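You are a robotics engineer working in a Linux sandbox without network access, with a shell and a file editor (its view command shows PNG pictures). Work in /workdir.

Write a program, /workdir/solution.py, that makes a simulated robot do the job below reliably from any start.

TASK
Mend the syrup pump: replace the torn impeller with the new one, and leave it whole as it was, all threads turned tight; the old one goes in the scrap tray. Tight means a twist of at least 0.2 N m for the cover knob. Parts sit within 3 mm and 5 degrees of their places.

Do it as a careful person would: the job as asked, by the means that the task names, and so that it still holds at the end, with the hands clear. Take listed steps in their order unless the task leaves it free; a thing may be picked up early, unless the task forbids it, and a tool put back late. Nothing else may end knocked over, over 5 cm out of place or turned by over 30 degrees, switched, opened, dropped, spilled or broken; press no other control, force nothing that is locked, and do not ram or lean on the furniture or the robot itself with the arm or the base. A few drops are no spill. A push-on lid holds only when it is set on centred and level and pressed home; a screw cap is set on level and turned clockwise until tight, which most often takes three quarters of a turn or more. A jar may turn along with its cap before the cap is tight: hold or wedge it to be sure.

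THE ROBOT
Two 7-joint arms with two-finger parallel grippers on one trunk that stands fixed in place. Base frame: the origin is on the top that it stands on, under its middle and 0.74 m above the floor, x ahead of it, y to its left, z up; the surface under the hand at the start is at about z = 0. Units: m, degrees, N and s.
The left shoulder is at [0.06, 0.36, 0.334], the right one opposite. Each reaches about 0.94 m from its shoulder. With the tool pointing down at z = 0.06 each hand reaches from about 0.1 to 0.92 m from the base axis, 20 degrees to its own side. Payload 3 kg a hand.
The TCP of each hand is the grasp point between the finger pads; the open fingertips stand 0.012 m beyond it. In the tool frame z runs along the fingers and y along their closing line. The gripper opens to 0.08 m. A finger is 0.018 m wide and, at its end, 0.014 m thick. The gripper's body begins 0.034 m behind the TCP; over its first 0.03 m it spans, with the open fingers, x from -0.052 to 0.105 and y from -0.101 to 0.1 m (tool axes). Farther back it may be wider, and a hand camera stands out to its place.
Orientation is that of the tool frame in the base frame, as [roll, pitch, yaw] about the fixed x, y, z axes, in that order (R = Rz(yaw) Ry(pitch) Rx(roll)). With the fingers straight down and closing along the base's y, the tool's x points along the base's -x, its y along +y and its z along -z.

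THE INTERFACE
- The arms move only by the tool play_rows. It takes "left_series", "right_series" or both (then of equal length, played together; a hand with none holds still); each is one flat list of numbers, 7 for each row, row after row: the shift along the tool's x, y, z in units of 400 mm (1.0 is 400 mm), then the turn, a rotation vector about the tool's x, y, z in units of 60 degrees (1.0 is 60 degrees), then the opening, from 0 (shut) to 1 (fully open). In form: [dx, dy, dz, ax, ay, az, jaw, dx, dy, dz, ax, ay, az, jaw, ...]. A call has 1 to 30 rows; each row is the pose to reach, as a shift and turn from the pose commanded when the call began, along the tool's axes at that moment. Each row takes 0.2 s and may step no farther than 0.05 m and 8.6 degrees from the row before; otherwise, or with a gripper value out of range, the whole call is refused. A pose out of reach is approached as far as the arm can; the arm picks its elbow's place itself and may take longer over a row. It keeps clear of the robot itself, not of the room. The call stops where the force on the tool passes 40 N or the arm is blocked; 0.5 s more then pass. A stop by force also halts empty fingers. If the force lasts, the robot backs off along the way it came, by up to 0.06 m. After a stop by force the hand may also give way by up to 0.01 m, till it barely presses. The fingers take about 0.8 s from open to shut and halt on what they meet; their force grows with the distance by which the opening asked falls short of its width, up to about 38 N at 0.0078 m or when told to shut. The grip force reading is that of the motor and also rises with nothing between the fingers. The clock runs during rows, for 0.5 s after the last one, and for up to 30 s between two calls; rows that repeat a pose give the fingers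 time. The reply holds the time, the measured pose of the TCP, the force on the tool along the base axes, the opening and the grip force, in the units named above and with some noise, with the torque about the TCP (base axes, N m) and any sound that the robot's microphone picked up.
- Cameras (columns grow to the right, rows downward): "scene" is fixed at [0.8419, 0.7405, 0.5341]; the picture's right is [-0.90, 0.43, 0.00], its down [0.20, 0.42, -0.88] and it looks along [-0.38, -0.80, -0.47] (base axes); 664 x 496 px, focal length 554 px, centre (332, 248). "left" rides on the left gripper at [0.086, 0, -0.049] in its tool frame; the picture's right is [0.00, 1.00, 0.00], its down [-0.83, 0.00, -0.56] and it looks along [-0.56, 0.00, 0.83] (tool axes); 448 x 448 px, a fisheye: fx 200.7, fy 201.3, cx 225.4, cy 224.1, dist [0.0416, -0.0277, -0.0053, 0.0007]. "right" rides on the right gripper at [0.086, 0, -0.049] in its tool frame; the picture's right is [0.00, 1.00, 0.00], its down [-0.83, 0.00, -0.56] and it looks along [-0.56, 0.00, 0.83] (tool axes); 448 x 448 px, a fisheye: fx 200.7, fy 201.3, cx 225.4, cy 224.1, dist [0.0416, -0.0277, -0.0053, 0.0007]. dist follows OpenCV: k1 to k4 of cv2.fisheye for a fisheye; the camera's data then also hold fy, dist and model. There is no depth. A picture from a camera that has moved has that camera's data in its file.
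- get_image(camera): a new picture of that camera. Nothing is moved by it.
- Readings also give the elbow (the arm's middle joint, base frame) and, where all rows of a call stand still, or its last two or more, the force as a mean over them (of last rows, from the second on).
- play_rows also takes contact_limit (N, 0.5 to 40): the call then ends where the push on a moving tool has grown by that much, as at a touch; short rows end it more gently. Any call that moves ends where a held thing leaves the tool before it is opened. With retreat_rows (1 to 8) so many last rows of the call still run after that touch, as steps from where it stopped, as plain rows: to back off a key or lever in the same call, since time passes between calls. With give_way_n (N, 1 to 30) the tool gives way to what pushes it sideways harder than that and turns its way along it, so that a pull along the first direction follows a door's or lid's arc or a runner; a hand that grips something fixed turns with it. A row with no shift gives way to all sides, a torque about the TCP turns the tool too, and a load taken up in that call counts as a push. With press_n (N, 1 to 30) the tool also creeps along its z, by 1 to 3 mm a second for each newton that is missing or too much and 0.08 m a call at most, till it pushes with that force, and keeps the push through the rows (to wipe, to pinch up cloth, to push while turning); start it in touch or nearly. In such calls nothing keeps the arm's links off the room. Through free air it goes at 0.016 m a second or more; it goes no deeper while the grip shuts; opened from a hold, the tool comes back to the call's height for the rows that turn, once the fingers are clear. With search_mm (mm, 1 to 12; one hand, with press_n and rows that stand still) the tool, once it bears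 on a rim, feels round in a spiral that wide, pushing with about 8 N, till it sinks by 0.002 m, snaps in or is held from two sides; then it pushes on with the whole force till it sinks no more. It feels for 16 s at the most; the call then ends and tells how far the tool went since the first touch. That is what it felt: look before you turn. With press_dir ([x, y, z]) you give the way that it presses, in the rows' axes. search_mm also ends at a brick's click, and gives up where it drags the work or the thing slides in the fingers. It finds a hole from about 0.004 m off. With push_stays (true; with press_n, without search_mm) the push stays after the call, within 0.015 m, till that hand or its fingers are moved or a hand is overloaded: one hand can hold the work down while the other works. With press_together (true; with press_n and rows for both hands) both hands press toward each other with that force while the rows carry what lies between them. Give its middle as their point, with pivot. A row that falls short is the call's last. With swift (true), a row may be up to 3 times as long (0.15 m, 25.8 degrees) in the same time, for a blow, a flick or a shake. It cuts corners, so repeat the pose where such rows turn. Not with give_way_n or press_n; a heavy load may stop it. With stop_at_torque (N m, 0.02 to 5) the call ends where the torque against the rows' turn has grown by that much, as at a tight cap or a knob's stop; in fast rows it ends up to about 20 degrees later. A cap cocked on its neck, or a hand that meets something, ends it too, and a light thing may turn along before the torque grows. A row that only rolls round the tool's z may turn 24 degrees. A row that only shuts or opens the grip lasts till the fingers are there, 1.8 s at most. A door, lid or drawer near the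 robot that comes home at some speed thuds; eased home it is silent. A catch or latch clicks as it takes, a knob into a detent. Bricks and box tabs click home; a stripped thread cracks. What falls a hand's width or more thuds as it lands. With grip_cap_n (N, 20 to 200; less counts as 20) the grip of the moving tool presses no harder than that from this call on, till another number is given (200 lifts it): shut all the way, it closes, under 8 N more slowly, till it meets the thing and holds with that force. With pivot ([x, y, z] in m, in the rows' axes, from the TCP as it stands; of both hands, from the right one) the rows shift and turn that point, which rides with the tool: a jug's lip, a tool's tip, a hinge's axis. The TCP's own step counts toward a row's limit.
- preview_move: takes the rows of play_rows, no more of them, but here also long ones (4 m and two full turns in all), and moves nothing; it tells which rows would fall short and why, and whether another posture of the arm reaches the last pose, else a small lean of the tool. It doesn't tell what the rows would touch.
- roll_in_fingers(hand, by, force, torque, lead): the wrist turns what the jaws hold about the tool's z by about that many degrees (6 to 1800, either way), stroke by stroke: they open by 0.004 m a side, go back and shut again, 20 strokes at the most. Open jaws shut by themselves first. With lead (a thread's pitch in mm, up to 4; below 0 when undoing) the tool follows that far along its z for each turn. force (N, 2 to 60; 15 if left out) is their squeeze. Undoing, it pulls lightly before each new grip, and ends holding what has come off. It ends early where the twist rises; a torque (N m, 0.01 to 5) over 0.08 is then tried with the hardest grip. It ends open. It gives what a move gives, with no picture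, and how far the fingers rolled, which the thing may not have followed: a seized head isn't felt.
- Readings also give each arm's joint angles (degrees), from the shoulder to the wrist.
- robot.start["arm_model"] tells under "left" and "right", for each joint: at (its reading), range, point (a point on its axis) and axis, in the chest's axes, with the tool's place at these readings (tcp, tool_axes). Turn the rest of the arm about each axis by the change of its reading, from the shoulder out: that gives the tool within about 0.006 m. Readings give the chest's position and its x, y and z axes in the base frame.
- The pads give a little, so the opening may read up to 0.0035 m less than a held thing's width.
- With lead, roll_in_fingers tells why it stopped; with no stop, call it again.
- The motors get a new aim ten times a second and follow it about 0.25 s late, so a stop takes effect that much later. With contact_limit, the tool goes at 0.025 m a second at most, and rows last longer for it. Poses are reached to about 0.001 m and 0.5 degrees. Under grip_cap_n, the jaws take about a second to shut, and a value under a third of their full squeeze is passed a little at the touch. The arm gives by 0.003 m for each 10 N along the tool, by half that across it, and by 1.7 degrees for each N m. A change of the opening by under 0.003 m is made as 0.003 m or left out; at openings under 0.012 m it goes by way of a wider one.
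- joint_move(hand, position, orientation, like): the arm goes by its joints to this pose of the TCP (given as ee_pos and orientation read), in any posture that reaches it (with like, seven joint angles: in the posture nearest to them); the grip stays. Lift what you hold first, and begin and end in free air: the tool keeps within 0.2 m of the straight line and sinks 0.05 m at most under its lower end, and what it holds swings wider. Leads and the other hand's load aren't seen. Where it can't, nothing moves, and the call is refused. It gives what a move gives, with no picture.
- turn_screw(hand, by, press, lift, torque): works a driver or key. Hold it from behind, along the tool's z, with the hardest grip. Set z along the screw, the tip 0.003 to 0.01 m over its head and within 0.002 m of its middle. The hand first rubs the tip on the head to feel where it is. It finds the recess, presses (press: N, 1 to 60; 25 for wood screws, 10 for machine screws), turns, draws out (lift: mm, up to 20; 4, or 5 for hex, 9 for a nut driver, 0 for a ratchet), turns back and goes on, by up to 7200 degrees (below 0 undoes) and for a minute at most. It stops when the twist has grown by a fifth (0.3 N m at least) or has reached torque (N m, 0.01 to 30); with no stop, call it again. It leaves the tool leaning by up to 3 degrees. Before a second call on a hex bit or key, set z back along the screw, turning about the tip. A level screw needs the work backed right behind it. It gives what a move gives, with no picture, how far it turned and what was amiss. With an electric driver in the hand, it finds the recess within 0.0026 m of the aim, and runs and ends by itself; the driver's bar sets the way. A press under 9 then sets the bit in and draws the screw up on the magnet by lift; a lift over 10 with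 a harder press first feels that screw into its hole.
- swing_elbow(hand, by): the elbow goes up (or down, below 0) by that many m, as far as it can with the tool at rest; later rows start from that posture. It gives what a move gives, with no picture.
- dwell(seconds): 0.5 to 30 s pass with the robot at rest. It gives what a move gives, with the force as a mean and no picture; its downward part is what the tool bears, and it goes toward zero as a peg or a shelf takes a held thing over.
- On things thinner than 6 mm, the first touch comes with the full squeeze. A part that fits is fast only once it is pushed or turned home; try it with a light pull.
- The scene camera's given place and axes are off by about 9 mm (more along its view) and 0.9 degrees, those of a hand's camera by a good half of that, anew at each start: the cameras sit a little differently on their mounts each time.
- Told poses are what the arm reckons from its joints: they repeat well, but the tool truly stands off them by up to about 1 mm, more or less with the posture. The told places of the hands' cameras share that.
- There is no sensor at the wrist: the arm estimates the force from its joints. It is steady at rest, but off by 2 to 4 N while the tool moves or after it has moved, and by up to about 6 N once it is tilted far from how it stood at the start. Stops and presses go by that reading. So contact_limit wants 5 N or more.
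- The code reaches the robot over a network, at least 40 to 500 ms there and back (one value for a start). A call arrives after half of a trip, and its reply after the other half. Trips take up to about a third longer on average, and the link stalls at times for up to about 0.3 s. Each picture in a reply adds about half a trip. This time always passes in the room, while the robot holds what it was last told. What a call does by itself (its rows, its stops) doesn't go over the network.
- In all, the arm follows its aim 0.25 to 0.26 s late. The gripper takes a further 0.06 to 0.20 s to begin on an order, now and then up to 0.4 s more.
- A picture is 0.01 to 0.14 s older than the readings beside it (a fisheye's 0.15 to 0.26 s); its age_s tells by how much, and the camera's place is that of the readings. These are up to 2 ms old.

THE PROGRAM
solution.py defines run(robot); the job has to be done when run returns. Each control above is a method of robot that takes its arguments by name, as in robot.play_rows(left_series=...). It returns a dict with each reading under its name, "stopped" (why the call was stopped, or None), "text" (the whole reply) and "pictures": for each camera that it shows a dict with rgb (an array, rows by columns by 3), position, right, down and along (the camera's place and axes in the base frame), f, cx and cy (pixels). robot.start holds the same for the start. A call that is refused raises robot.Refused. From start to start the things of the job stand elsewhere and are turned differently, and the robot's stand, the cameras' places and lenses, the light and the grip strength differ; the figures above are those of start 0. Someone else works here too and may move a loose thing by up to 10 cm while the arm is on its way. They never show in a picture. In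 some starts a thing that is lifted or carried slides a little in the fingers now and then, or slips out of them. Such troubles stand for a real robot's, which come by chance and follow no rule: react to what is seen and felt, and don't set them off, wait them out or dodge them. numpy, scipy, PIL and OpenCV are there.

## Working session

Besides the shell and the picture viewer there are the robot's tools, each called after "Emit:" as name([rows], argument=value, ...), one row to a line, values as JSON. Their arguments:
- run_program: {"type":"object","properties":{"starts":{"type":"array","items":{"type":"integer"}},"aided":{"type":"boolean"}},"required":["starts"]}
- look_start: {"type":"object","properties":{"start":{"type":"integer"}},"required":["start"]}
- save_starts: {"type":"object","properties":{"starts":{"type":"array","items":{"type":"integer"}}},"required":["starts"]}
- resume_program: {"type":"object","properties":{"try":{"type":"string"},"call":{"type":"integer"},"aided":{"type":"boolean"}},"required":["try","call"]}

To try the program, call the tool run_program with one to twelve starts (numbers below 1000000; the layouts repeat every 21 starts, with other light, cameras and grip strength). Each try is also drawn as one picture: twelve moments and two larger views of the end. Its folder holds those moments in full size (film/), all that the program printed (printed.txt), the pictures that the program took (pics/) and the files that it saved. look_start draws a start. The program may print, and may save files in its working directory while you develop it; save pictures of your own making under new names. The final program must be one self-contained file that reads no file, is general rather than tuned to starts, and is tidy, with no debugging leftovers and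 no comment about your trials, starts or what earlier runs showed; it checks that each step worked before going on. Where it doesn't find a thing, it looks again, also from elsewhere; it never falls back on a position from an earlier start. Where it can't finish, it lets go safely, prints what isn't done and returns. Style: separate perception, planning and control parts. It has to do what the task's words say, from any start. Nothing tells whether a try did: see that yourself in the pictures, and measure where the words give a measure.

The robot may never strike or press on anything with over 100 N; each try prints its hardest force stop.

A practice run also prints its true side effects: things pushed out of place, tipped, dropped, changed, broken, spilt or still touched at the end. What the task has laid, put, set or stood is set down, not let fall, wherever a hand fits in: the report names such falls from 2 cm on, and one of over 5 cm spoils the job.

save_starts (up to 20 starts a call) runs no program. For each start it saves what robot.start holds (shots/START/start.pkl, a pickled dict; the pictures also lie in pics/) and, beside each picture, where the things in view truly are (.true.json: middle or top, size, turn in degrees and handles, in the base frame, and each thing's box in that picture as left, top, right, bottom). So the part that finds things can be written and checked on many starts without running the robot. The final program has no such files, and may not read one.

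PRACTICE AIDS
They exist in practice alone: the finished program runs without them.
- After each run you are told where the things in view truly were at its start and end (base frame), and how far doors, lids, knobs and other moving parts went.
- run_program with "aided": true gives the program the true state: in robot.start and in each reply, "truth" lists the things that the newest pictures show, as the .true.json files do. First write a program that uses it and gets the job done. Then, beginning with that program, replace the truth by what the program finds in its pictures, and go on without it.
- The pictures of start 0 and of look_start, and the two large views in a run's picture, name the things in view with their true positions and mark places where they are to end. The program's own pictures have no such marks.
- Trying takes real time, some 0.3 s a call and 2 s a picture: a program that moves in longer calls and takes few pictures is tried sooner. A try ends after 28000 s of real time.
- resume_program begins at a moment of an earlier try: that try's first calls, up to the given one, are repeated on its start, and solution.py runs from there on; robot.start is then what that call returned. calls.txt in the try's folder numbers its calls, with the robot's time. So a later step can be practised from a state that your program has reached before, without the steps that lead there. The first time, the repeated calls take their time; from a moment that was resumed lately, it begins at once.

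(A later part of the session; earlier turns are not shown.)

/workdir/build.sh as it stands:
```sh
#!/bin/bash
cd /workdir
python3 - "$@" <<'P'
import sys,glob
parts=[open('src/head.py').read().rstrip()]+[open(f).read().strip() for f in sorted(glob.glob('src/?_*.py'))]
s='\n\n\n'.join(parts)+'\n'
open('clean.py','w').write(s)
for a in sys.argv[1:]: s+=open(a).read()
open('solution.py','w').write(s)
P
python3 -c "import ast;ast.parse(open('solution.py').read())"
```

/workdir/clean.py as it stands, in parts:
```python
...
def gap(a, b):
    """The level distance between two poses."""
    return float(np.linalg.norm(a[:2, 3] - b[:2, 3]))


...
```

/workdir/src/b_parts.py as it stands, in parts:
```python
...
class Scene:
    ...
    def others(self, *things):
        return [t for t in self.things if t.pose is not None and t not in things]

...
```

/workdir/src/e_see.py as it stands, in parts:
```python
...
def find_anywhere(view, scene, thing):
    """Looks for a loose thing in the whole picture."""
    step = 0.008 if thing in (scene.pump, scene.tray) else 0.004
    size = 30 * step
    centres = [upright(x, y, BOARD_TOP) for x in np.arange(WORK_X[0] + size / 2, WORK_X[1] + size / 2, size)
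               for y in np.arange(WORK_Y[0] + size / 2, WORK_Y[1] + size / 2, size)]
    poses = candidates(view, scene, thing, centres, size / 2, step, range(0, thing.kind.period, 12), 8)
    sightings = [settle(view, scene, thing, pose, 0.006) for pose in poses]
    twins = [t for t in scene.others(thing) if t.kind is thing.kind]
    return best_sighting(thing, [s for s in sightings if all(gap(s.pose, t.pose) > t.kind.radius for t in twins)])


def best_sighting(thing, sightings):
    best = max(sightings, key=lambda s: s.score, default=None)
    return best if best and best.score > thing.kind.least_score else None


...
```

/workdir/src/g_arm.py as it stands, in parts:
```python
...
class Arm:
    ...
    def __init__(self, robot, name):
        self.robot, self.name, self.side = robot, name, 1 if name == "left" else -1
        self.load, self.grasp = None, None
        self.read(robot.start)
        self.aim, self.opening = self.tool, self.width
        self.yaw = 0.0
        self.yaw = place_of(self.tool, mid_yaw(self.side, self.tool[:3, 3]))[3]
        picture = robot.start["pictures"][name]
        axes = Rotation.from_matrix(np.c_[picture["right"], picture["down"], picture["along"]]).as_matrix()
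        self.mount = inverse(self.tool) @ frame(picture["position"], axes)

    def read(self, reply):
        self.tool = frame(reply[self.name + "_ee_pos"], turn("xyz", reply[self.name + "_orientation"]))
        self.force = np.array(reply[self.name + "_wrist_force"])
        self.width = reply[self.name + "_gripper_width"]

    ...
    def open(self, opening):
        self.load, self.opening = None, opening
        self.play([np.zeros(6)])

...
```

```bash
cd /workdir && python3 - <<'P'
import re
p='src/e_see.py'; s=open(p).read()
s=s.replace("""    twins = [t for t in scene.others(thing) if t.kind is thing.kind]
    return best_sighting(thing, [s for s in sightings if all(gap(s.pose, t.pose) > t.kind.radius for t in twins)])
""","""    twins = [t for t in scene.others(thing) if (t.kind.colour, t.kind.period) == (thing.kind.colour, thing.kind.period)]
    return best_sighting(thing, [s for s in sightings if all(gap(s.pose, t.pose) > 0.02 for t in twins)])
""")
open(p,'w').write(s)
p='src/g_arm.py'; s=open(p).read()
s=s.replace("        self.yaw = 0.0\n","")
open(p,'w').write(s)
P
./build.sh devtail.py; ls runs | tail -5
```

```text
011_start8
012_start0
012_start1
013_start0
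013_start1
```

Emit:
run_program(starts=[3,9,17,18], aided=true)

```text
start 3: the program ran to its end; ended at 725 s after 372 calls; force stops 0; side effects: none; picture: runs/014_start3/film.png
truly, at the start (base frame, m): new impeller middle [0.431, -0.006, 0.026], turned 106.0 degrees; wear plate middle [0.525, 0.02, 0.096], turned 90.0 degrees; pump cover middle [0.525, 0.02, 0.113], turned 90.0 degrees; cover knob middle [0.525, -0.026, 0.124], turned 90.0 degrees; cover knob middle [0.525, 0.066, 0.124], turned 90.0 degrees; scrap tray top [0.535, 0.3, 0.012], turned 90.0 degrees; scrap tray middle [0.535, 0.3, 0.02], turned 90.0 degrees; syrup pump middle [0.525, 0.02, 0.062], turned 90.0 degrees
truly, at the end (base frame, m): new impeller middle [0.524, 0.02, 0.09], turned 90.0 degrees; wear plate middle [0.523, 0.02, 0.096], turned 89.0 degrees; pump cover middle [0.523, 0.02, 0.113], turned 89.0 degrees; cover knob middle [0.523, -0.026, 0.124], turned -15.0 degrees; cover knob middle [0.524, 0.066, 0.124], turned -64.0 degrees; torn impeller middle [0.534, 0.301, 0.03], turned 89.0 degrees; scrap tray top [0.535, 0.3, 0.012], turned 90.0 degrees; tape dispenser middle [0.55, 0.65, 0.196], turned -90.0 degrees; scrap tray middle [0.535, 0.3, 0.02], turned 90.0 degrees; cheesecloth middle [0.27, -0.409, 0.028], its own corners [[0.286, -0.39, 0.009], [0.327, -0.301, 0.005], [0.294, -0.473, 0.03], [0.23, -0.557, 0.001]], 21% lying open
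[401] the new impeller had shifted in the fingers; trying again
[725] The pump is mended.

start 9: the program ran to its end; ended at 482 s after 275 calls; force stops 9, the hardest at 80 N; side effects: none; picture: runs/014_start9/film.png
truly, at the start (base frame, m): new impeller middle [0.423, 0.132, 0.026], turned -52.0 degrees; wear plate middle [0.525, 0.02, 0.096], turned 90.0 degrees; pump cover middle [0.525, 0.02, 0.113], turned 90.0 degrees; cover knob middle [0.525, -0.026, 0.124], turned 90.0 degrees; cover knob middle [0.525, 0.066, 0.124], turned 90.0 degrees; scrap tray top [0.48, 0.266, 0.012], turned -85.0 degrees; scrap tray middle [0.48, 0.266, 0.02], turned -85.0 degrees; stapler arm middle [0.34, 0.659, 0.201], turned to -0.0 degrees (shut 0.0, open 9.0); stapler middle [0.34, 0.66, 0.176], turned -100.0 degrees; tape dispenser middle [0.55, 0.65, 0.196], turned -90.0 degrees; syrup pump middle [0.525, 0.02, 0.062], turned 90.0 degrees; syrup pump board middle [0.535, 0.02, 0.008], turned 90.0 degrees
truly, at the end (base frame, m): new impeller middle [0.455, 0.181, 0.026], turned 1.0 degrees; wear plate middle [0.535, -0.18, 0.019], turned 90.0 degrees; pump cover middle [0.635, -0.181, 0.028], turned 90.0 degrees; cover knob middle [0.455, -0.12, 0.024], turned -119.0 degrees; cover knob middle [0.434, -0.16, 0.024], turned -60.0 degrees; torn impeller middle [0.48, 0.265, 0.03], turned 94.0 degrees; scrap tray top [0.48, 0.266, 0.012], turned -86.0 degrees; tape dispenser middle [0.55, 0.65, 0.196], turned -90.0 degrees; scrap tray middle [0.48, 0.266, 0.02], turned -86.0 degrees; stapler arm middle [0.34, 0.659, 0.201], turned to -0.0 degrees (shut 0.0, open 9.0); stapler middle [0.34, 0.66, 0.176], turned -100.0 degrees; cheesecloth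 middle [0.27, -0.409, 0.028], its own corners [[0.286, -0.39, 0.009], [0.327, -0.301, 0.005], [0.294, -0.473, 0.03], [0.23, -0.557, 0.001]], 21% lying open
truly, parts that move: stapler arm turns from 0 (shut) to 9 (open) degrees: -0 at the start, -0 to -0 on the way, -0 at the end
[369] the new impeller is not in the fingers as it should be; trying again
[392] the new impeller is not in the fingers as it should be; trying again
[401] the new impeller is not in the fingers as it should be; trying again
[430] the new impeller had shifted in the fingers; trying again
[453] the new impeller had shifted in the fingers; trying again
[475] the new impeller had shifted in the fingers
[478] gave up on the new impeller
[482] Not done: fitting the new impeller, putting back the wear plate, putting back the cover, putting back the left knob, putting back the right knob

start 17: the program ran to its end; ended at 578 s after 313 calls; force stops 6, the hardest at 82 N; side effects: none; picture: runs/014_start17/film.png
truly, at the start (base frame, m): new impeller middle [0.622, 0.014, 0.026], turned 165.0 degrees; wear plate middle [0.525, 0.02, 0.096], turned 90.0 degrees; pump cover middle [0.525, 0.02, 0.113], turned 90.0 degrees; cover knob middle [0.525, -0.026, 0.124], turned 90.0 degrees; cover knob middle [0.525, 0.066, 0.124], turned 90.0 degrees; scrap tray top [0.535, 0.3, 0.012], turned 90.0 degrees; scrap tray middle [0.535, 0.3, 0.02], turned 90.0 degrees; syrup pump middle [0.525, 0.02, 0.062], turned 90.0 degrees; syrup pump board middle [0.535, 0.02, 0.008], turned 90.0 degrees; tape dispenser middle [0.55, 0.65, 0.196], turned -90.0 degrees; cheesecloth middle [0.27, -0.409, 0.028], its own corners [[0.286, -0.39, 0.009], [0.327, -0.301, 0.005], [0.294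, -0.473, 0.03], [0.23, -0.557, 0.001]], 21% lying open; stapler middle [0.34, 0.66, 0.176], turned -100.0 degrees
truly, at the end (base frame, m): new impeller middle [0.457, 0.16, 0.026], turned -150.0 degrees; wear plate middle [0.535, -0.18, 0.019], turned 90.0 degrees; pump cover middle [0.634, -0.181, 0.028], turned 90.0 degrees; cover knob middle [0.455, -0.14, 0.024], turned -150.0 degrees; cover knob middle [0.455, -0.1, 0.024], turned -176.0 degrees; torn impeller middle [0.535, 0.299, 0.03], turned 91.0 degrees; scrap tray top [0.535, 0.3, 0.012], turned 90.0 degrees; tape dispenser middle [0.55, 0.65, 0.196], turned -90.0 degrees; scrap tray middle [0.535, 0.3, 0.02], turned 90.0 degrees; cheesecloth middle [0.27, -0.409, 0.028], its own corners [[0.286, -0.39, 0.009], [0.327, -0.301, 0.005], [0.294, -0.473, 0.03], [0.23, -0.557, 0.001]], 21% lying open
[412] the new impeller had shifted in the fingers; trying again
[440] the new impeller had shifted in the fingers; trying again
[484] the new impeller does not go onto the shaft; trying again
[510] the new impeller had shifted in the fingers; trying again
[543] the new impeller had shifted in the fingers; trying again
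[564] the new impeller is not in the fingers as it should be
[566] gave up on the new impeller
[578] Not done: fitting the new impeller, putting back the wear plate, putting back the cover, putting back the left knob, putting back the right knob

start 18: the program ran to its end; ended at 162 s after 94 calls; force stops 5, the hardest at 101 N; side effects: none; picture: runs/014_start18/film.png
truly, at the start (base frame, m): new impeller middle [0.384, 0.044, 0.026], turned 156.0 degrees; wear plate middle [0.525, -0.03, 0.096], turned 90.0 degrees; pump cover middle [0.525, -0.03, 0.113], turned 90.0 degrees; cover knob middle [0.525, -0.076, 0.124], turned 90.0 degrees; cover knob middle [0.525, 0.016, 0.124], turned 90.0 degrees; scrap tray top [0.535, 0.25, 0.012], turned 90.0 degrees; syrup pump middle [0.525, -0.03, 0.062], turned 90.0 degrees; tape dispenser middle [0.55, 0.6, 0.196], turned -90.0 degrees; syrup pump board middle [0.535, -0.03, 0.008], turned 90.0 degrees; scrap tray middle [0.535, 0.25, 0.02], turned 90.0 degrees; stapler arm middle [0.34, 0.609, 0.201], turned to -0.0 degrees (shut 0.0, open 9.0); stapler middle [0.34, 0.61, 0.176], turned -100.0 degrees
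truly, at the end (base frame, m): new impeller middle [0.384, 0.044, 0.026], turned 156.0 degrees; wear plate middle [0.525, -0.03, 0.096], turned 90.0 degrees; pump cover middle [0.525, -0.03, 0.113], turned 90.0 degrees; cover knob middle [0.469, -0.168, 0.024], turned -112.0 degrees; cover knob middle [0.525, 0.016, 0.124], turned 90.0 degrees; scrap tray top [0.535, 0.25, 0.012], turned 90.0 degrees; tape dispenser middle [0.55, 0.6, 0.196], turned -90.0 degrees; stapler arm middle [0.34, 0.609, 0.201], turned to -0.0 degrees (shut 0.0, open 9.0); stapler middle [0.34, 0.61, 0.176], turned -100.0 degrees; scrap tray middle [0.535, 0.25, 0.02], turned 90.0 degrees; cheesecloth middle [0.27, -0.459, 0.028], its own corners [[0.286, -0.44, 0.009], [0.327, -0.351, 0.005], [0.294, -0.523, 0.03], [0.23, -0.607, 0.001]], 21% lying open
truly, parts that move: stapler arm turns from 0 (shut) to 9 (open) degrees: -0 at the start, -0 to -0 on the way, -0 at the end
[135] the right knob slipped out of the fingers; trying again
[143] the right hand was stopped on its way; trying again
[146] the right hand was stopped on its way; trying again
[149] the right hand was stopped on its way; trying again
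[153] the right hand was stopped on its way; trying again
[156] the right hand was stopped on its way
[158] gave up on the right knob
[162] Not done: taking off the right knob, taking off the left knob, taking off the cover, taking off the wear plate, scrapping the torn impeller, fitting the new impeller, putting back the wear plate, putting back the cover, putting back the left knob, putting back the right knob
```

```bash
cd /workdir && cut -c1-230 runs/014_start18/log.txt | sed -n '1,40p;80,140p'
```

```text
  #1 1.8 l rows6  (480.3 380.0 320.6 y0.0 t0.0) F [-0.4, 0.2, -0.3] Tz -0.07 w 0.0799 0.0  
SURVEY right
  #2 3.9 r rows7  (579.9 -19.9 299.9 y0.1 t14.9) F [0.4, -2.4, -0.5] Tz -0.25 w 0.0799 0.0  
  #3 LOOK v001
     find_anywhere v001 pump e0.78 c1.00 s0.98 (523.7 -32.3 8.0 y90.1 l0.0) ERR [-1.3, -2.3, 0.0] yaw 0.1 truetilt 0 2.3s
  #4 8.1 r rows5  (544.1 -34.3 179.9 y0.2 t20.2) F [-0.3, 0.2, 0.1] Tz -0.13 w 0.0439 0.1  
  #5 LOOK v002
  #6 13.1 r rows22  (526.7 -34.4 180.2 y158.5 t2.6) F [-1.1, -0.4, 0.1] Tz -0.05 w 0.0439 0.0  
  #7 14.5 r rows4  (523.8 -33.5 180.4 y180.1 t-0.0) F [-1.2, -0.8, 0.8] Tz -0.05 w 0.0439 0.2  
  #8 LOOK v003
  #9 17.7 r rows13  (524.0 -33.9 179.9 y90.0 t-0.2) F [-0.2, -0.7, -0.6] Tz 0.02 w 0.0439 0.1  
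  #10 LOOK v004
     find_anywhere v001 scrap tray e0.65 c1.00 s1.00 (535.2 250.2 8.0 y91.3 l0.0) ERR [0.2, 0.2, 0.0] yaw 1.3 truetilt 0 1.4s
     find_anywhere v001 new impeller e0.86 c1.00 s1.00 (384.3 44.4 8.0 y4.5 l0.0) ERR [0.3, 0.4, 0.0] yaw -1.5 truetilt 0 2.4s
   surveyed {'board': '(534.8 -29.8 8.0 y89.9 l0.0)', 'rails': '(534.8 -29.8 8.0 y89.9 l0.0)', 'pump': '(524.8 -30.0 8.0 y89.9 l0.0)', 'scrap tray': '(535.2 250.2 8.0 y91.3 l0.0)', 'new impeller': '(384.3 44.4 8.0 y4.5 l0.0)'}
FETCH right right knob
  #11 25.0 r rows6  (524.5 -75.3 180.9 y59.9 t0.1) F [-0.5, 0.2, -0.4] Tz -0.17 w 0.041 0.0  
  #12 LOOK v005
     find_near v005 pump e0.82 c1.00 s0.90 (524.8 -30.0 8.0 y90.1 l0.0) ERR [-0.2, -0.0, 0.0] yaw 0.1 truetilt 0 0.2s
     find_on_seat v005 right knob e0.79 c1.00 s1.00 (524.9 -76.0 108.0 y177.7 l0.0) ERR [-0.1, 0.0, 0.0] yaw -2.3 truetilt 0 0.3s
  #13 28.0 r rows9  (524.7 -76.2 180.8 y117.6 t0.2) F [0.0, -1.0, -0.1] Tz -0.03 w 0.041 0.0  
  #14 33.0 r rows22  (525.1 -76.4 180.5 y-47.5 t0.0) F [-0.9, -0.8, 0.3] Tz -0.09 w 0.041 0.1  
  #15 34.1 r rows3  (525.2 -76.5 180.5 y-62.3 t-0.1) F [-1.0, -2.0, -0.5] Tz -0.07 w 0.041 0.1  
  #16 36.7 r rows8 {'contact_limit': 14} (524.8 -76.3 140.8 y-62.2 t-0.1) F [-1.2, -0.8, 1.2] Tz -0.07 w 0.041 0.0  
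  #17 37.6 r rows1 {'grip_cap_n': 200} (525.0 -76.2 140.7 y-62.2 t-0.1) F [0.4, 0.0, 1.3] Tz -0.13 w 0.0263 39.4  
  #18 40.5 r rows11  (524.8 -76.1 141.3 y177.7 t-0.0) F [0.3, -1.2, 0.4] Tz -0.11 w 0.0263 38.7  
  #19 41.4 r rows2  (524.8 -76.1 141.3 y177.8 t-0.0) F [2.9, 0.5, -7.1] Tz -0.1 w 0.0263 38.7  
  #20 42.4 r rows2  (524.8 -76.1 141.3 y177.8 t-0.0) F [0.1, -1.1, 0.4] Tz -0.07 w 0.0263 39.5  
  #21 43.5 r rows1  (524.8 -76.1 141.3 y177.8 t-0.0) F [0.2, -1.2, 0.4] Tz -0.09 w 0.0423 0.0  
  #22 46.3 r rows11  (525.4 -76.3 141.1 y-62.7 t-0.1) F [-0.7, -1.6, 0.6] Tz -0.1 w 0.0423 0.1  
  #23 48.4 r rows1 {'grip_cap_n': 200} (525.0 -76.0 141.1 y-62.4 t-0.1) F [-1.5, -1.6, 0.8] Tz -0.08 w 0.0263 39.1  
  #24 51.1 r rows11  (525.0 -75.9 141.8 y177.7 t-0.0) F [1.0, -1.1, -0.6] Tz -0.03 w 0.0263 39.3  
  #25 52.1 r rows2  (525.0 -75.9 141.8 y177.6 t-0.0) F [3.4, 0.7, -8.4] Tz 0.0 w 0.0263 38.6  
  #26 53.0 r rows2  (525.0 -75.9 141.8 y177.6 t-0.0) F [0.5, -1.0, -0.7] Tz 0.03 w 0.0263 39.1  
  #27 54.0 r rows1  (525.0 -75.9 141.8 y177.6 t-0.0) F [0.5, -0.8, -0.7] Tz -0.01 w 0.0423 0.0  
  #28 56.7 r rows11  (525.3 -76.3 141.9 y-62.8 t-0.0) F [-0.1, -1.1, 0.2] Tz 0.06 w 0.0423 0.1  
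  #29 57.9 r rows1 {'grip_cap_n': 200} (525.3 -76.4 141.8 y-62.4 t0.0) F [-0.3, -1.6, 0.1] Tz 0.02 w 0.0263 38.6  
  #30 60.6 r rows11  (524.3 -76.1 142.4 y178.1 t-0.0) F [-4.1, -0.2, 0.2] Tz -0.11 w 0.0263 39.3  
  #31 61.6 r rows2  (524.3 -76.1 142.4 y178.1 t-0.0) F [-2.2, 1.8, -8.2] Tz -0.1 w 0.0263 39.0  
  #32 62.5 r rows2  (524.3 -76.1 142.4 y178.1 t-0.0) F [-4.9, 0.0, -0.4] Tz -0.1 w 0.0263 38.8  
  #72 128.8 r rows11  (524.9 -75.6 147.4 y177.9 t-0.1) F [-0.9, -1.7, -0.3] Tz -0.14 w 0.0261 39.4  
  #73 129.8 r rows2  (525.1 -75.9 150.2 y177.6 t-0.1) F [-0.5, -1.1, -0.1] Tz -0.19 w 0.0261 39.2  
  #74 131.1 r rows4  (525.0 -75.6 162.9 y177.6 t-0.1) F [-1.4, -0.7, -2.1] Tz -0.21 w 0.0261 39.0  
LAY_DOWN right right knob
  #75 134.8 r rows22  (462.5 -176.7 187.1 y73.2 t-0.3) F [0.3, 0.4, -0.4] Tz 0.04 w 0.0 27.7 stopped in row 17 (right hand): the held thing left the tool; the commanded pose is now the measured one heard: thud
PRINT the right knob slipped out of the fingers; trying again
RECOVER right right knob
  #76 136.2 r rows1  (462.5 -176.8 187.1 y73.2 t-0.2) F [-0.6, 0.2, -0.1] Tz 0.01 w 0.0423 0.1  
  #77 137.5 r rows4  (462.1 -177.0 217.3 y73.2 t-0.3) F [-1.0, -0.7, -1.5] Tz -0.11 w 0.0423 0.0  
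FETCH right right knob
  #78 142.8 r rows22  (525.1 -75.3 122.2 y-62.4 t39.9) F [0.3, -2.9, 1.9] Tz -0.15 w 0.0425 0.2 stopped in row 22 (right hand): the force on the tool passed its limit at 47 N (the readings are from after the stop); the commanded p
PRINT the right hand was stopped on its way; trying again
RECOVER right right knob
  #79 143.6 r rows1  (525.1 -75.3 122.2 y-62.4 t39.9) F [0.3, -2.8, 1.2] Tz -0.14 w 0.0425 0.0  
  #80 144.9 r rows4  (524.8 -75.0 152.4 y-62.4 t39.9) F [1.3, -1.8, -1.5] Tz -0.12 w 0.0423 0.0  
FETCH right right knob
  #81 146.1 r rows3  (526.4 -75.0 120.7 y-62.5 t39.9) F [-0.2, -2.0, 0.4] Tz -0.21 w 0.0423 0.1 stopped in row 3 (right hand): the force on the tool passed its limit at 101 N (the readings are from after the stop); the commanded p
PRINT the right hand was stopped on its way; trying again
RECOVER right right knob
  #82 146.9 r rows1  (526.4 -74.4 121.4 y-62.4 t39.9) F [0.0, -2.4, 0.5] Tz -0.21 w 0.0423 0.1  
  #83 148.2 r rows4  (525.9 -74.5 151.4 y-62.4 t39.9) F [0.7, -1.7, -1.5] Tz -0.21 w 0.0423 0.1  
FETCH right right knob
  #84 149.4 r rows3  (528.9 -76.8 117.1 y-62.6 t40.1) F [0.1, -1.4, 1.2] Tz -0.05 w 0.0423 0.2 stopped in row 3 (right hand): the force on the tool passed its limit at 65 N (the readings are from after the stop); the commanded pos
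PRINT the right hand was stopped on its way; trying again
RECOVER right right knob
  #85 150.2 r rows1  (528.9 -76.4 117.3 y-62.6 t40.1) F [-0.3, -1.7, 1.4] Tz -0.1 w 0.0423 0.2  
  #86 151.5 r rows4  (528.2 -76.9 147.4 y-62.6 t40.1) F [-0.5, -1.9, -1.4] Tz -0.18 w 0.0423 0.0  
FETCH right right knob
  #87 152.7 r rows3  (527.2 -76.1 119.4 y-62.5 t39.8) F [0.8, -1.9, 2.4] Tz -0.14 w 0.0425 0.6 stopped in row 3 (right hand): the force on the tool passed its limit at 56 N (the readings are from after the stop); the commanded pos
PRINT the right hand was stopped on its way; trying again
RECOVER right right knob
  #88 153.4 r rows1  (527.2 -76.1 119.5 y-62.5 t39.8) F [0.7, -1.7, 1.6] Tz -0.14 w 0.0425 0.6  
  #89 154.8 r rows4  (527.0 -76.1 149.2 y-62.6 t39.8) F [-0.3, -2.0, -1.9] Tz -0.37 w 0.0423 0.2  
FETCH right right knob
  #90 155.9 r rows3  (526.5 -75.8 120.2 y-62.6 t40.1) F [1.7, -2.2, 1.2] Tz -0.08 w 0.0425 0.7 stopped in row 3 (right hand): the force on the tool passed its limit at 49 N (the readings are from after the stop); the commanded pos
PRINT the right hand was stopped on its way
RECOVER right right knob
  #91 156.7 r rows1  (526.4 -75.8 120.4 y-62.6 t40.0) F [1.5, -2.2, 0.8] Tz -0.1 w 0.0425 0.3  
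  #92 158.0 r rows4  (526.0 -76.1 150.2 y-62.5 t40.0) F [0.4, -1.4, -1.5] Tz -0.25 w 0.0423 0.1  
PRINT gave up on the right knob
  #93 161.2 r rows13  (479.9 -379.7 321.7 y0.2 t-0.0) F [-0.6, -0.8, -0.3] Tz -0.16 w 0.0423 0.1  
  #94 162.1 l rows2  (480.5 379.5 320.6 y0.0 t0.0) F [0.5, 0.3, 0.4] Tz -0.13 w 0.0799 0.1  
PRINT Not done: taking off the right knob, taking off the left knob, taking off the cover, taking off the wear plate, scrapping the torn impeller, fitting the new impeller, putting back the wear plate, putting back the cover, putt
```

View /workdir/runs/014_start18/film.png

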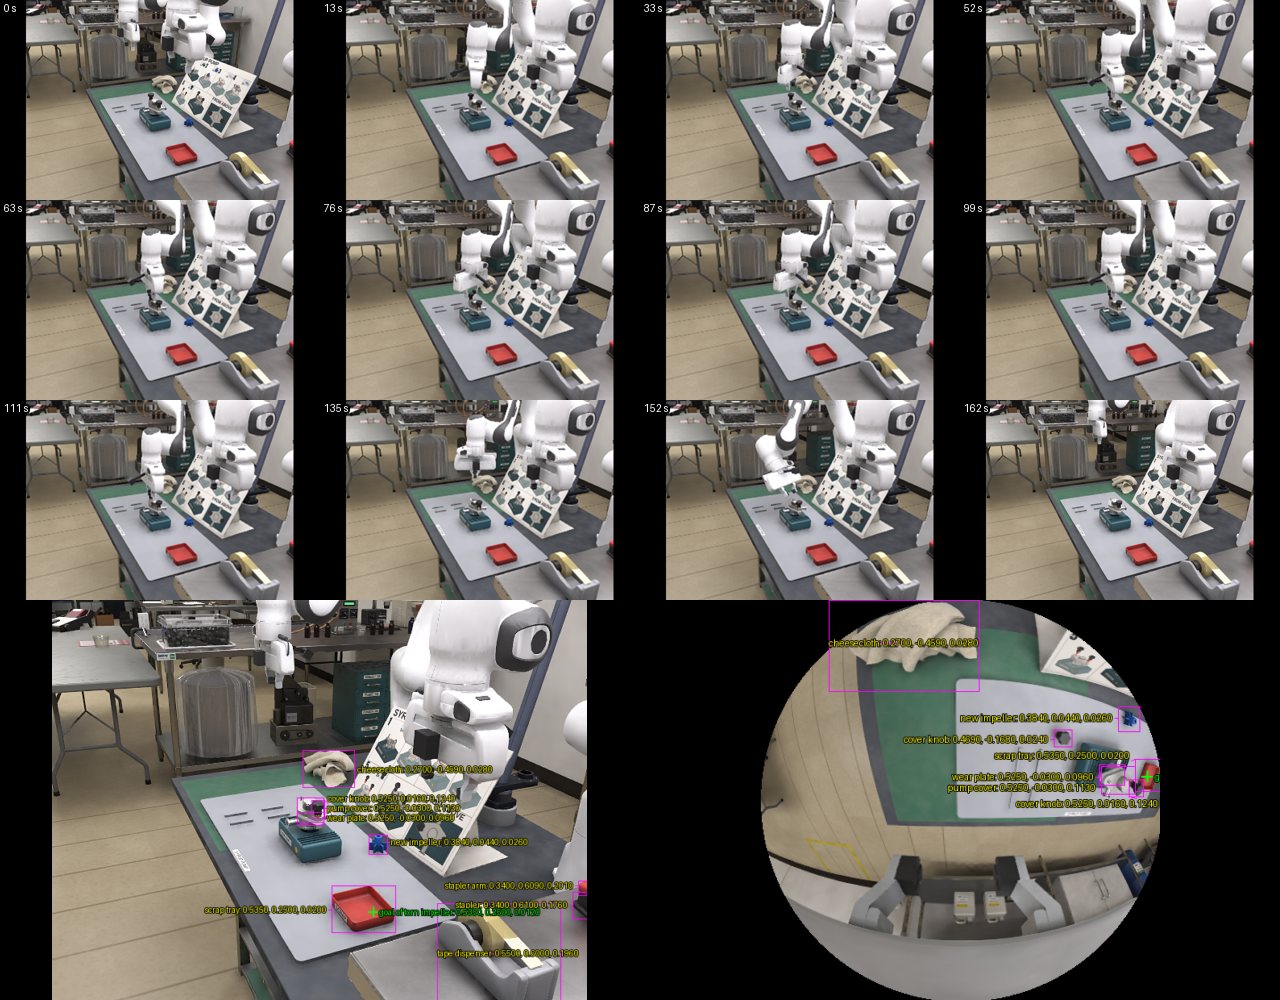

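```bash
cd /workdir && grep -n "SCRAP" runs/014_start9/log.txt; awk '/SURVEY left/{f=1} f' runs/014_start9/log.txt | cut -c1-215 | sed -n '10,125p'
```

```text
211:SCRAP left torn impeller
  #170 312.9 l rows13  (527.9 15.7 180.6 y-90.0 t-0.2) F [-0.3, -1.4, 0.9] Tz -0.02 w 0.0442 0.2  
  #171 LOOK v016
     find_anywhere v013 scrap tray e0.51 c1.00 s1.00 (480.7 265.0 8.0 y94.4 l0.0) ERR [0.7, -1.0, -0.0] yaw -0.6 truetilt 0 1.3s
     find_anywhere v013 new impeller e0.78 c1.00 s1.00 (423.4 132.2 8.0 y36.7 l0.0) ERR [0.4, 0.2, -0.0] yaw -1.3 truetilt 0 2.3s
   surveyed {'board': '(535.3 20.2 8.0 y89.9 l0.0)', 'rails': '(535.3 20.2 8.0 y89.9 l0.0)', 'pump': '(525.2 20.2 8.0 y89.8 l0.0)', 'scrap tray': '(480.7 265.0 8.0 y94.4 l0.0)', 'new impeller': '(423.4 132.2 8.0 y36
FETCH left torn impeller
  #172 318.9 l rows5  (525.6 20.2 145.7 y-60.2 t-0.3) F [0.1, -1.9, 0.2] Tz 0.03 w 0.0301 0.0  
  #173 LOOK v017
     find_near v017 pump e0.80 c1.00 s0.98 (525.3 20.1 8.0 y89.7 l0.0) ERR [0.3, 0.1, -0.0] yaw -0.3 truetilt 0 0.2s
     find_on_seat v017 torn impeller e0.65 c0.85 s0.84 (525.3 20.1 71.9 y119.7 l0.0) ERR [0.3, 0.1, -0.1] yaw -0.3 truetilt 0 0.3s
  #174 320.5 l rows2  (525.6 20.2 145.7 y-60.3 t-0.3) F [0.0, -1.8, 0.3] Tz 0.06 w 0.0301 0.0  
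  #175 323.1 l rows8 {'contact_limit': 14} (526.0 20.4 106.2 y-60.3 t-0.3) F [-0.8, -0.1, 0.4] Tz 0.01 w 0.0301 0.0  
  #176 324.2 l rows1 {'grip_cap_n': 200} (525.3 19.7 106.3 y-60.4 t0.1) F [-2.5, -1.0, 0.6] Tz 0.06 w 0.016 41.0  
  #177 327.4 l rows13  (525.8 20.5 150.5 y-60.3 t0.1) F [0.9, -0.6, 0.1] Tz -0.1 w 0.0157 41.1  
SCRAP left torn impeller
  #178 330.9 l rows14  (480.6 264.5 95.7 y-55.6 t0.0) F [1.3, -1.3, -0.4] Tz -0.03 w 0.0154 41.3  
  #179 LOOK v018
     find_near v018 scrap tray e0.54 c1.00 s0.86 (479.9 264.9 8.0 y94.7 l0.0) ERR [-0.1, -1.1, -0.0] yaw -0.3 truetilt 0 0.1s
  #180 332.1 l rows2  (480.3 264.7 71.9 y-55.6 t0.0) F [0.3, -1.5, 0.8] Tz -0.03 w 0.0157 40.7  
  #181 334.3 l rows8 {'contact_limit': 9} (479.9 264.9 46.7 y-55.6 t0.0) F [-1.4, -0.5, 2.1] Tz 0.0 w 0.0157 41.4 stopped in row 8 (left hand): the force on the tool changed by as much as was asked; the commanded po
  #182 335.3 l rows1  (479.8 264.9 46.6 y-55.6 t0.0) F [-0.9, -0.9, 0.5] Tz -0.03 w 0.0298 0.0  
  #183 336.5 l rows3  (479.6 265.1 86.2 y-55.6 t0.0) F [-1.9, -0.8, -1.7] Tz -0.04 w 0.0298 0.1  
FETCH left new impeller
  #184 340.9 l rows19  (423.0 131.8 81.3 y-143.2 t-0.2) F [1.1, 0.0, -0.8] Tz -0.03 w 0.0336 0.0  
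  #185 LOOK v019
     find_near v019 new impeller e0.92 c1.00 s1.00 (422.7 132.5 8.0 y37.6 l0.0) ERR [-0.3, 0.5, -0.0] yaw -0.4 truetilt 0 0.1s
  #186 342.1 l rows2  (423.2 132.0 81.5 y-142.2 t-0.2) F [1.0, 0.4, -0.5] Tz 0.03 w 0.0336 0.0  
  #187 344.7 l rows8 {'contact_limit': 14} (422.5 132.4 41.7 y-142.2 t-0.2) F [1.1, -0.7, 2.1] Tz 0.01 w 0.0336 0.1  
  #188 345.9 l rows1 {'grip_cap_n': 200} (422.5 132.5 41.9 y-142.2 t-0.1) F [1.2, -0.4, 4.1] Tz -0.01 w 0.0122 40.7  
  #189 347.5 l rows5  (422.8 132.5 56.1 y-142.2 t-0.2) F [1.6, -0.9, -0.7] Tz -0.13 w 0.0122 40.9  
PRESS_IN left new impeller
  #190 351.9 l rows19  (525.4 19.6 149.2 y-60.4 t-0.3) F [0.9, -1.1, 0.5] Tz 0.0 w 0.0122 40.7  
  #191 LOOK v020
     find_near v020 pump e0.84 c1.00 s0.81 (525.2 20.2 8.0 y89.8 l0.0) ERR [0.2, 0.2, -0.0] yaw -0.2 truetilt 0 0.2s
     find_in_hand v020 new impeller e0.41 c1.00 s0.68 (525.4 19.6 115.3 y119.1 l0.1) ERR [0.4, -0.4, 0.3] yaw -0.9 truetilt 0 0.7s change [0. 0. 0.] lean 0.3
  #192 354.0 l rows2  (525.4 20.0 145.5 y-59.9 t-0.3) F [0.3, -1.3, 0.8] Tz 0.06 w 0.0122 40.7  
  #193 356.1 l rows15 {'contact_limit': 9} (525.4 20.2 130.1 y-59.9 t-0.3) F [-3.1, 0.7, 6.5] Tz 0.1 w 0.0122 40.7 stopped in row 8 (left hand): the force on the tool changed by as much as was asked; the commanded p
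  #194 357.1 l rows2  (525.2 20.3 131.7 y-59.9 t-0.3) F [2.1, -0.6, -0.8] Tz -0.01 w 0.0122 40.9  
  #195 358.8 l rows12 {'press_n': 30} (525.9 19.3 127.2 y-59.9 t-0.1) F [1.4, -0.8, -0.5] Tz -0.02 w 0.0144 41.3 stopped in row 6 (left hand): the force on the tool passed its limit at 54 N (the readings are from af
  #196 360.1 l rows12 {'press_n': 30} (526.1 19.1 125.8 y-59.9 t-0.0) F [1.3, -0.2, 0.5] Tz -0.03 w 0.0144 41.6 stopped in row 4 (left hand): the force on the tool passed its limit at 58 N (the readings are from aft
  #197 361.4 l rows12 {'press_n': 30} (526.1 19.0 123.6 y-59.9 t-0.0) F [0.5, 0.0, -0.1] Tz -0.03 w 0.0144 41.3 stopped in row 4 (left hand): the force on the tool passed its limit at 52 N (the readings are from aft
  #198 362.9 l rows12 {'press_n': 30} (526.3 19.0 121.4 y-59.8 t0.1) F [0.1, -0.1, 0.1] Tz 0.0 w 0.0144 41.5 stopped in row 5 (left hand): the force on the tool passed its limit at 54 N (the readings are from after 
  #199 366.1 l rows13  (526.0 18.6 166.4 y-59.9 t0.2) F [0.9, -1.0, -1.4] Tz -0.08 w 0.0122 40.8  
LAY_DOWN left new impeller
  #200 368.8 l rows10  (455.5 160.0 61.9 y-59.5 t-0.1) F [-1.9, -1.1, 0.5] Tz -0.15 w 0.0122 40.9  
  #201 LOOK v021
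     find_in_hand v021 new impeller NONE 0.6s
PRINT the new impeller is not in the fingers as it should be; trying again
RECOVER left new impeller
  #202 370.9 l rows4  (455.1 160.5 91.9 y-59.4 t-0.1) F [0.8, -1.1, 0.2] Tz -0.1 w 0.0122 40.6  
PRESS_IN left new impeller
  #203 373.9 l rows12  (525.5 20.1 149.7 y-59.5 t-0.1) F [-0.4, -0.8, 1.5] Tz -0.03 w 0.0122 41.3  
  #204 LOOK v022
     find_near v022 pump e0.83 c1.00 s0.82 (523.7 21.9 8.0 y89.8 l0.0) ERR [0.7, 0.9, -0.0] yaw -0.2 truetilt 0 0.2s
     find_in_hand v022 new impeller e0.48 c1.00 s0.74 (524.8 21.5 115.6 y119.8 l1.1) ERR [0.9, 0.2, 0.6] yaw -1.2 truetilt 1 0.8s change [ 1.4 -0.   0.2] lean 1.2
  #205 375.9 l rows2  (523.9 20.6 145.6 y-59.4 t-1.1) F [0.0, -0.3, 0.9] Tz -0.04 w 0.0122 40.6  
  #206 378.1 l rows15 {'contact_limit': 9} (524.3 20.4 129.0 y-59.4 t-1.1) F [-1.1, 0.1, 0.1] Tz -0.06 w 0.0122 41.0 stopped in row 8 (left hand): the force on the tool changed by as much as was asked; the commanded
  #207 379.9 l rows12 {'press_n': 30} (525.1 19.9 125.7 y-59.6 t-0.8) F [-1.2, 0.3, 1.0] Tz -0.06 w 0.0141 41.1 stopped in row 6 (left hand): the force on the tool passed its limit at 53 N (the readings are from aft
  #208 381.6 l rows12 {'press_n': 30} (525.0 19.6 124.9 y-59.7 t-0.5) F [-1.6, 0.3, 1.5] Tz -0.08 w 0.0141 40.9 stopped in row 6 (left hand): the force on the tool passed its limit at 64 N (the readings are from aft
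  #209 384.2 l rows12 {'press_n': 30} (525.2 19.3 122.6 y-59.8 t-0.3) F [0.4, -0.3, 0.7] Tz -0.15 w 0.0141 40.9 stopped in row 11 (left hand): the force on the tool passed its limit at 80 N (the readings are from af
  #210 385.5 l rows12 {'press_n': 30} (525.2 19.3 122.0 y-59.8 t-0.3) F [-0.8, 0.1, 1.5] Tz -0.11 w 0.0141 41.0 stopped in row 4 (left hand): the force on the tool passed its limit at 53 N (the readings are from aft
  #211 388.6 l rows13  (525.7 18.6 166.1 y-59.8 t-0.2) F [-1.2, -0.6, -1.0] Tz -0.14 w 0.0122 40.8  
LAY_DOWN left new impeller
  #212 391.6 l rows11  (454.6 180.3 62.9 y-89.4 t-0.8) F [0.0, 0.3, 1.7] Tz -0.01 w 0.0122 40.6  
  #213 LOOK v023
     find_in_hand v023 new impeller NONE 0.6s
PRINT the new impeller is not in the fingers as it should be; trying again
RECOVER left new impeller
  #214 393.8 l rows4  (455.3 179.9 93.6 y-89.4 t-0.8) F [-0.7, -0.9, -1.4] Tz -0.05 w 0.0122 40.8  
PRESS_IN left new impeller
  #215 396.6 l rows11  (524.7 21.3 150.4 y-59.4 t-1.4) F [-0.3, 0.0, 0.3] Tz -0.08 w 0.0122 41.2  
  #216 LOOK v024
     find_near v024 pump e0.83 c1.00 s0.82 (523.0 22.9 8.0 y89.8 l0.0) ERR [1.0, -0.1, -0.0] yaw -0.2 truetilt 0 0.2s
     find_in_hand v024 new impeller e0.45 c1.00 s0.78 (525.0 19.9 112.7 y120.3 l2.1) ERR [2.5, -3.5, -2.4] yaw -0.7 truetilt 0 0.8s change [-2.  -0.1  3.7] lean 3.4
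LAY_DOWN left new impeller
  #217 401.0 l rows13  (454.8 182.8 65.6 y-89.8 t-3.7) F [-0.5, 0.3, -0.1] Tz 0.14 w 0.0122 40.7  
  #218 LOOK v025
     find_in_hand v025 new impeller NONE 0.6s
PRINT the new impeller is not in the fingers as it should be; trying again
RECOVER left new impeller
  #219 403.2 l rows4  (455.0 182.9 95.4 y-89.8 t-3.7) F [-1.0, 0.1, -1.7] Tz 0.16 w 0.0122 41.0  
PRESS_IN left new impeller
LAY_DOWN left new impeller
  #220 404.2 l rows2  (455.9 182.5 65.5 y-89.9 t-3.7) F [-0.6, -1.1, 0.4] Tz 0.01 w 0.0122 41.3  
  #221 LOOK v026
     find_in_hand v026 new impeller e0.46 c1.00 s0.78 (455.8 174.5 24.2 y86.7 l1.8) ERR [0.8, -8.9, -5.8] yaw -3.3 truetilt 3 0.6s change [-4.9  0.1  4. ] lean 1.9
  #222 406.0 l rows2  (454.8 186.9 61.6 y-86.5 t-2.3) F [-0.3, -2.3, 0.9] Tz -0.03 w 0.0122 41.3  
  #223 407.6 l rows5 {'contact_limit': 9} (454.6 187.1 48.3 y-86.5 t-2.3) F [-0.3, -2.2, 0.0] Tz 0.03 w 0.0122 40.8  
  #224 408.8 l rows1  (454.6 187.1 48.3 y-86.5 t-2.3) F [-0.3, -2.2, 0.3] Tz 0.05 w 0.0342 0.1  
  #225 410.0 l rows3  (454.8 187.2 88.5 y-86.5 t-2.3) F [0.0, -1.3, -0.6] Tz -0.07 w 0.0342 0.0  
FETCH left new impeller
  #226 411.0 l rows2  (455.0 180.4 81.2 y-89.6 t-0.4) F [1.3, 0.2, 0.4] Tz 0.01 w 0.0342 0.0  
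  #227 LOOK v027
     find_near v027 new impeller e0.93 c1.00 s0.88 (454.6 188.3 8.0 y93.2 l0.0) ERR [0.6, 0.3, -0.0] yaw 0.2 truetilt 0 0.1s
  #228 412.3 l rows2  (454.8 188.1 81.3 y-86.5 t-0.4) F [1.1, -1.9, -0.4] Tz -0.04 w 0.0342 0.1  
  #229 414.9 l rows8 {'contact_limit': 14} (454.1 188.4 41.0 y-86.6 t-0.4) F [1.1, -1.8, 1.7] Tz -0.11 w 0.0342 0.1  
  #230 415.9 l rows1 {'grip_cap_n': 200} (454.1 188.5 41.4 y-86.6 t-0.4) F [0.5, -1.6, 3.3] Tz -0.09 w 0.0122 40.9  
  #231 417.5 l rows5  (454.2 188.0 55.8 y-86.6 t-0.4) F [1.7, -2.3, 0.5] Tz -0.13 w 0.0125 40.6  
  #232 420.9 l rows14  (523.4 23.2 149.6 y-60.0 t-0.8) F [0.5, -0.1, 0.5] Tz 0.04 w 0.0122 41.3  
  #233 LOOK v028
     find_near v028 pump e0.84 c1.00 s0.82 (523.2 22.9 8.0 y89.7 l0.0) ERR [1.2, -0.1, -0.0] yaw -0.3 truetilt 0 0.2s
     find_in_hand v028 new impeller e0.49 c1.00 s0.73 (523.7 22.7 117.1 y119.7 l6.9) ERR [-0.4, 1.6, -0.0] yaw -0.3 truetilt 1 0.7s change [-0.2  0.1 -0.9] lean 6.1
LAY_DOWN left new impeller
  #234 424.9 l rows12  (454.7 176.5 59.9 y-89.7 t5.8) F [-1.6, -1.1, 0.6] Tz 0.0 w 0.0122 41.4  
  #235 LOOK v029
     find_in_hand v029 new impeller e0.45 c1.00 s0.73 (454.9 179.7 27.5 y90.4 l0.4) ERR [0.8, 1.8, 0.5] yaw 0.4 truetilt 6 0.5s change [0. 0. 0.] lean 6.0
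  #236 426.6 l rows2  (454.8 176.9 51.3 y-90.2 t5.8) F [-0.1, -1.5, 1.0] Tz 0.04 w 0.0122 41.4  
  #237 428.1 l rows4 {'contact_limit': 9} (455.6 176.1 42.7 y-90.2 t5.8) F [-0.9, -1.4, -0.2] Tz -0.06 w 0.0122 41.0 stopped in row 4 (left hand): the force on the tool changed by as much as was asked; the commanded
  #238 429.1 l rows1  (455.5 176.0 42.6 y-90.2 t5.8) F [-0.7, -1.6, -0.2] Tz -0.05 w 0.0342 0.1  
  #239 430.3 l rows3  (455.3 176.5 82.2 y-90.2 t5.8) F [0.3, -1.2, -1.3] Tz -0.02 w 0.0342 0.1  
PRINT the new impeller had shifted in the fingers; trying again
RECOVER left new impeller
  #240 431.1 l rows1  (455.3 176.4 82.0 y-90.2 t5.8) F [0.3, -0.7, -1.2] Tz 0.02 w 0.0342 0.1  
  #241 432.5 l rows4  (456.0 176.4 112.5 y-90.2 t5.8) F [1.3, -1.6, -0.6] Tz -0.06 w 0.0342 0.0  
FETCH left new impeller
  #242 433.5 l rows2  (455.5 179.6 81.3 y-90.3 t0.0) F [1.0, -1.1, -0.9] Tz -0.01 w 0.0342 0.0  
```

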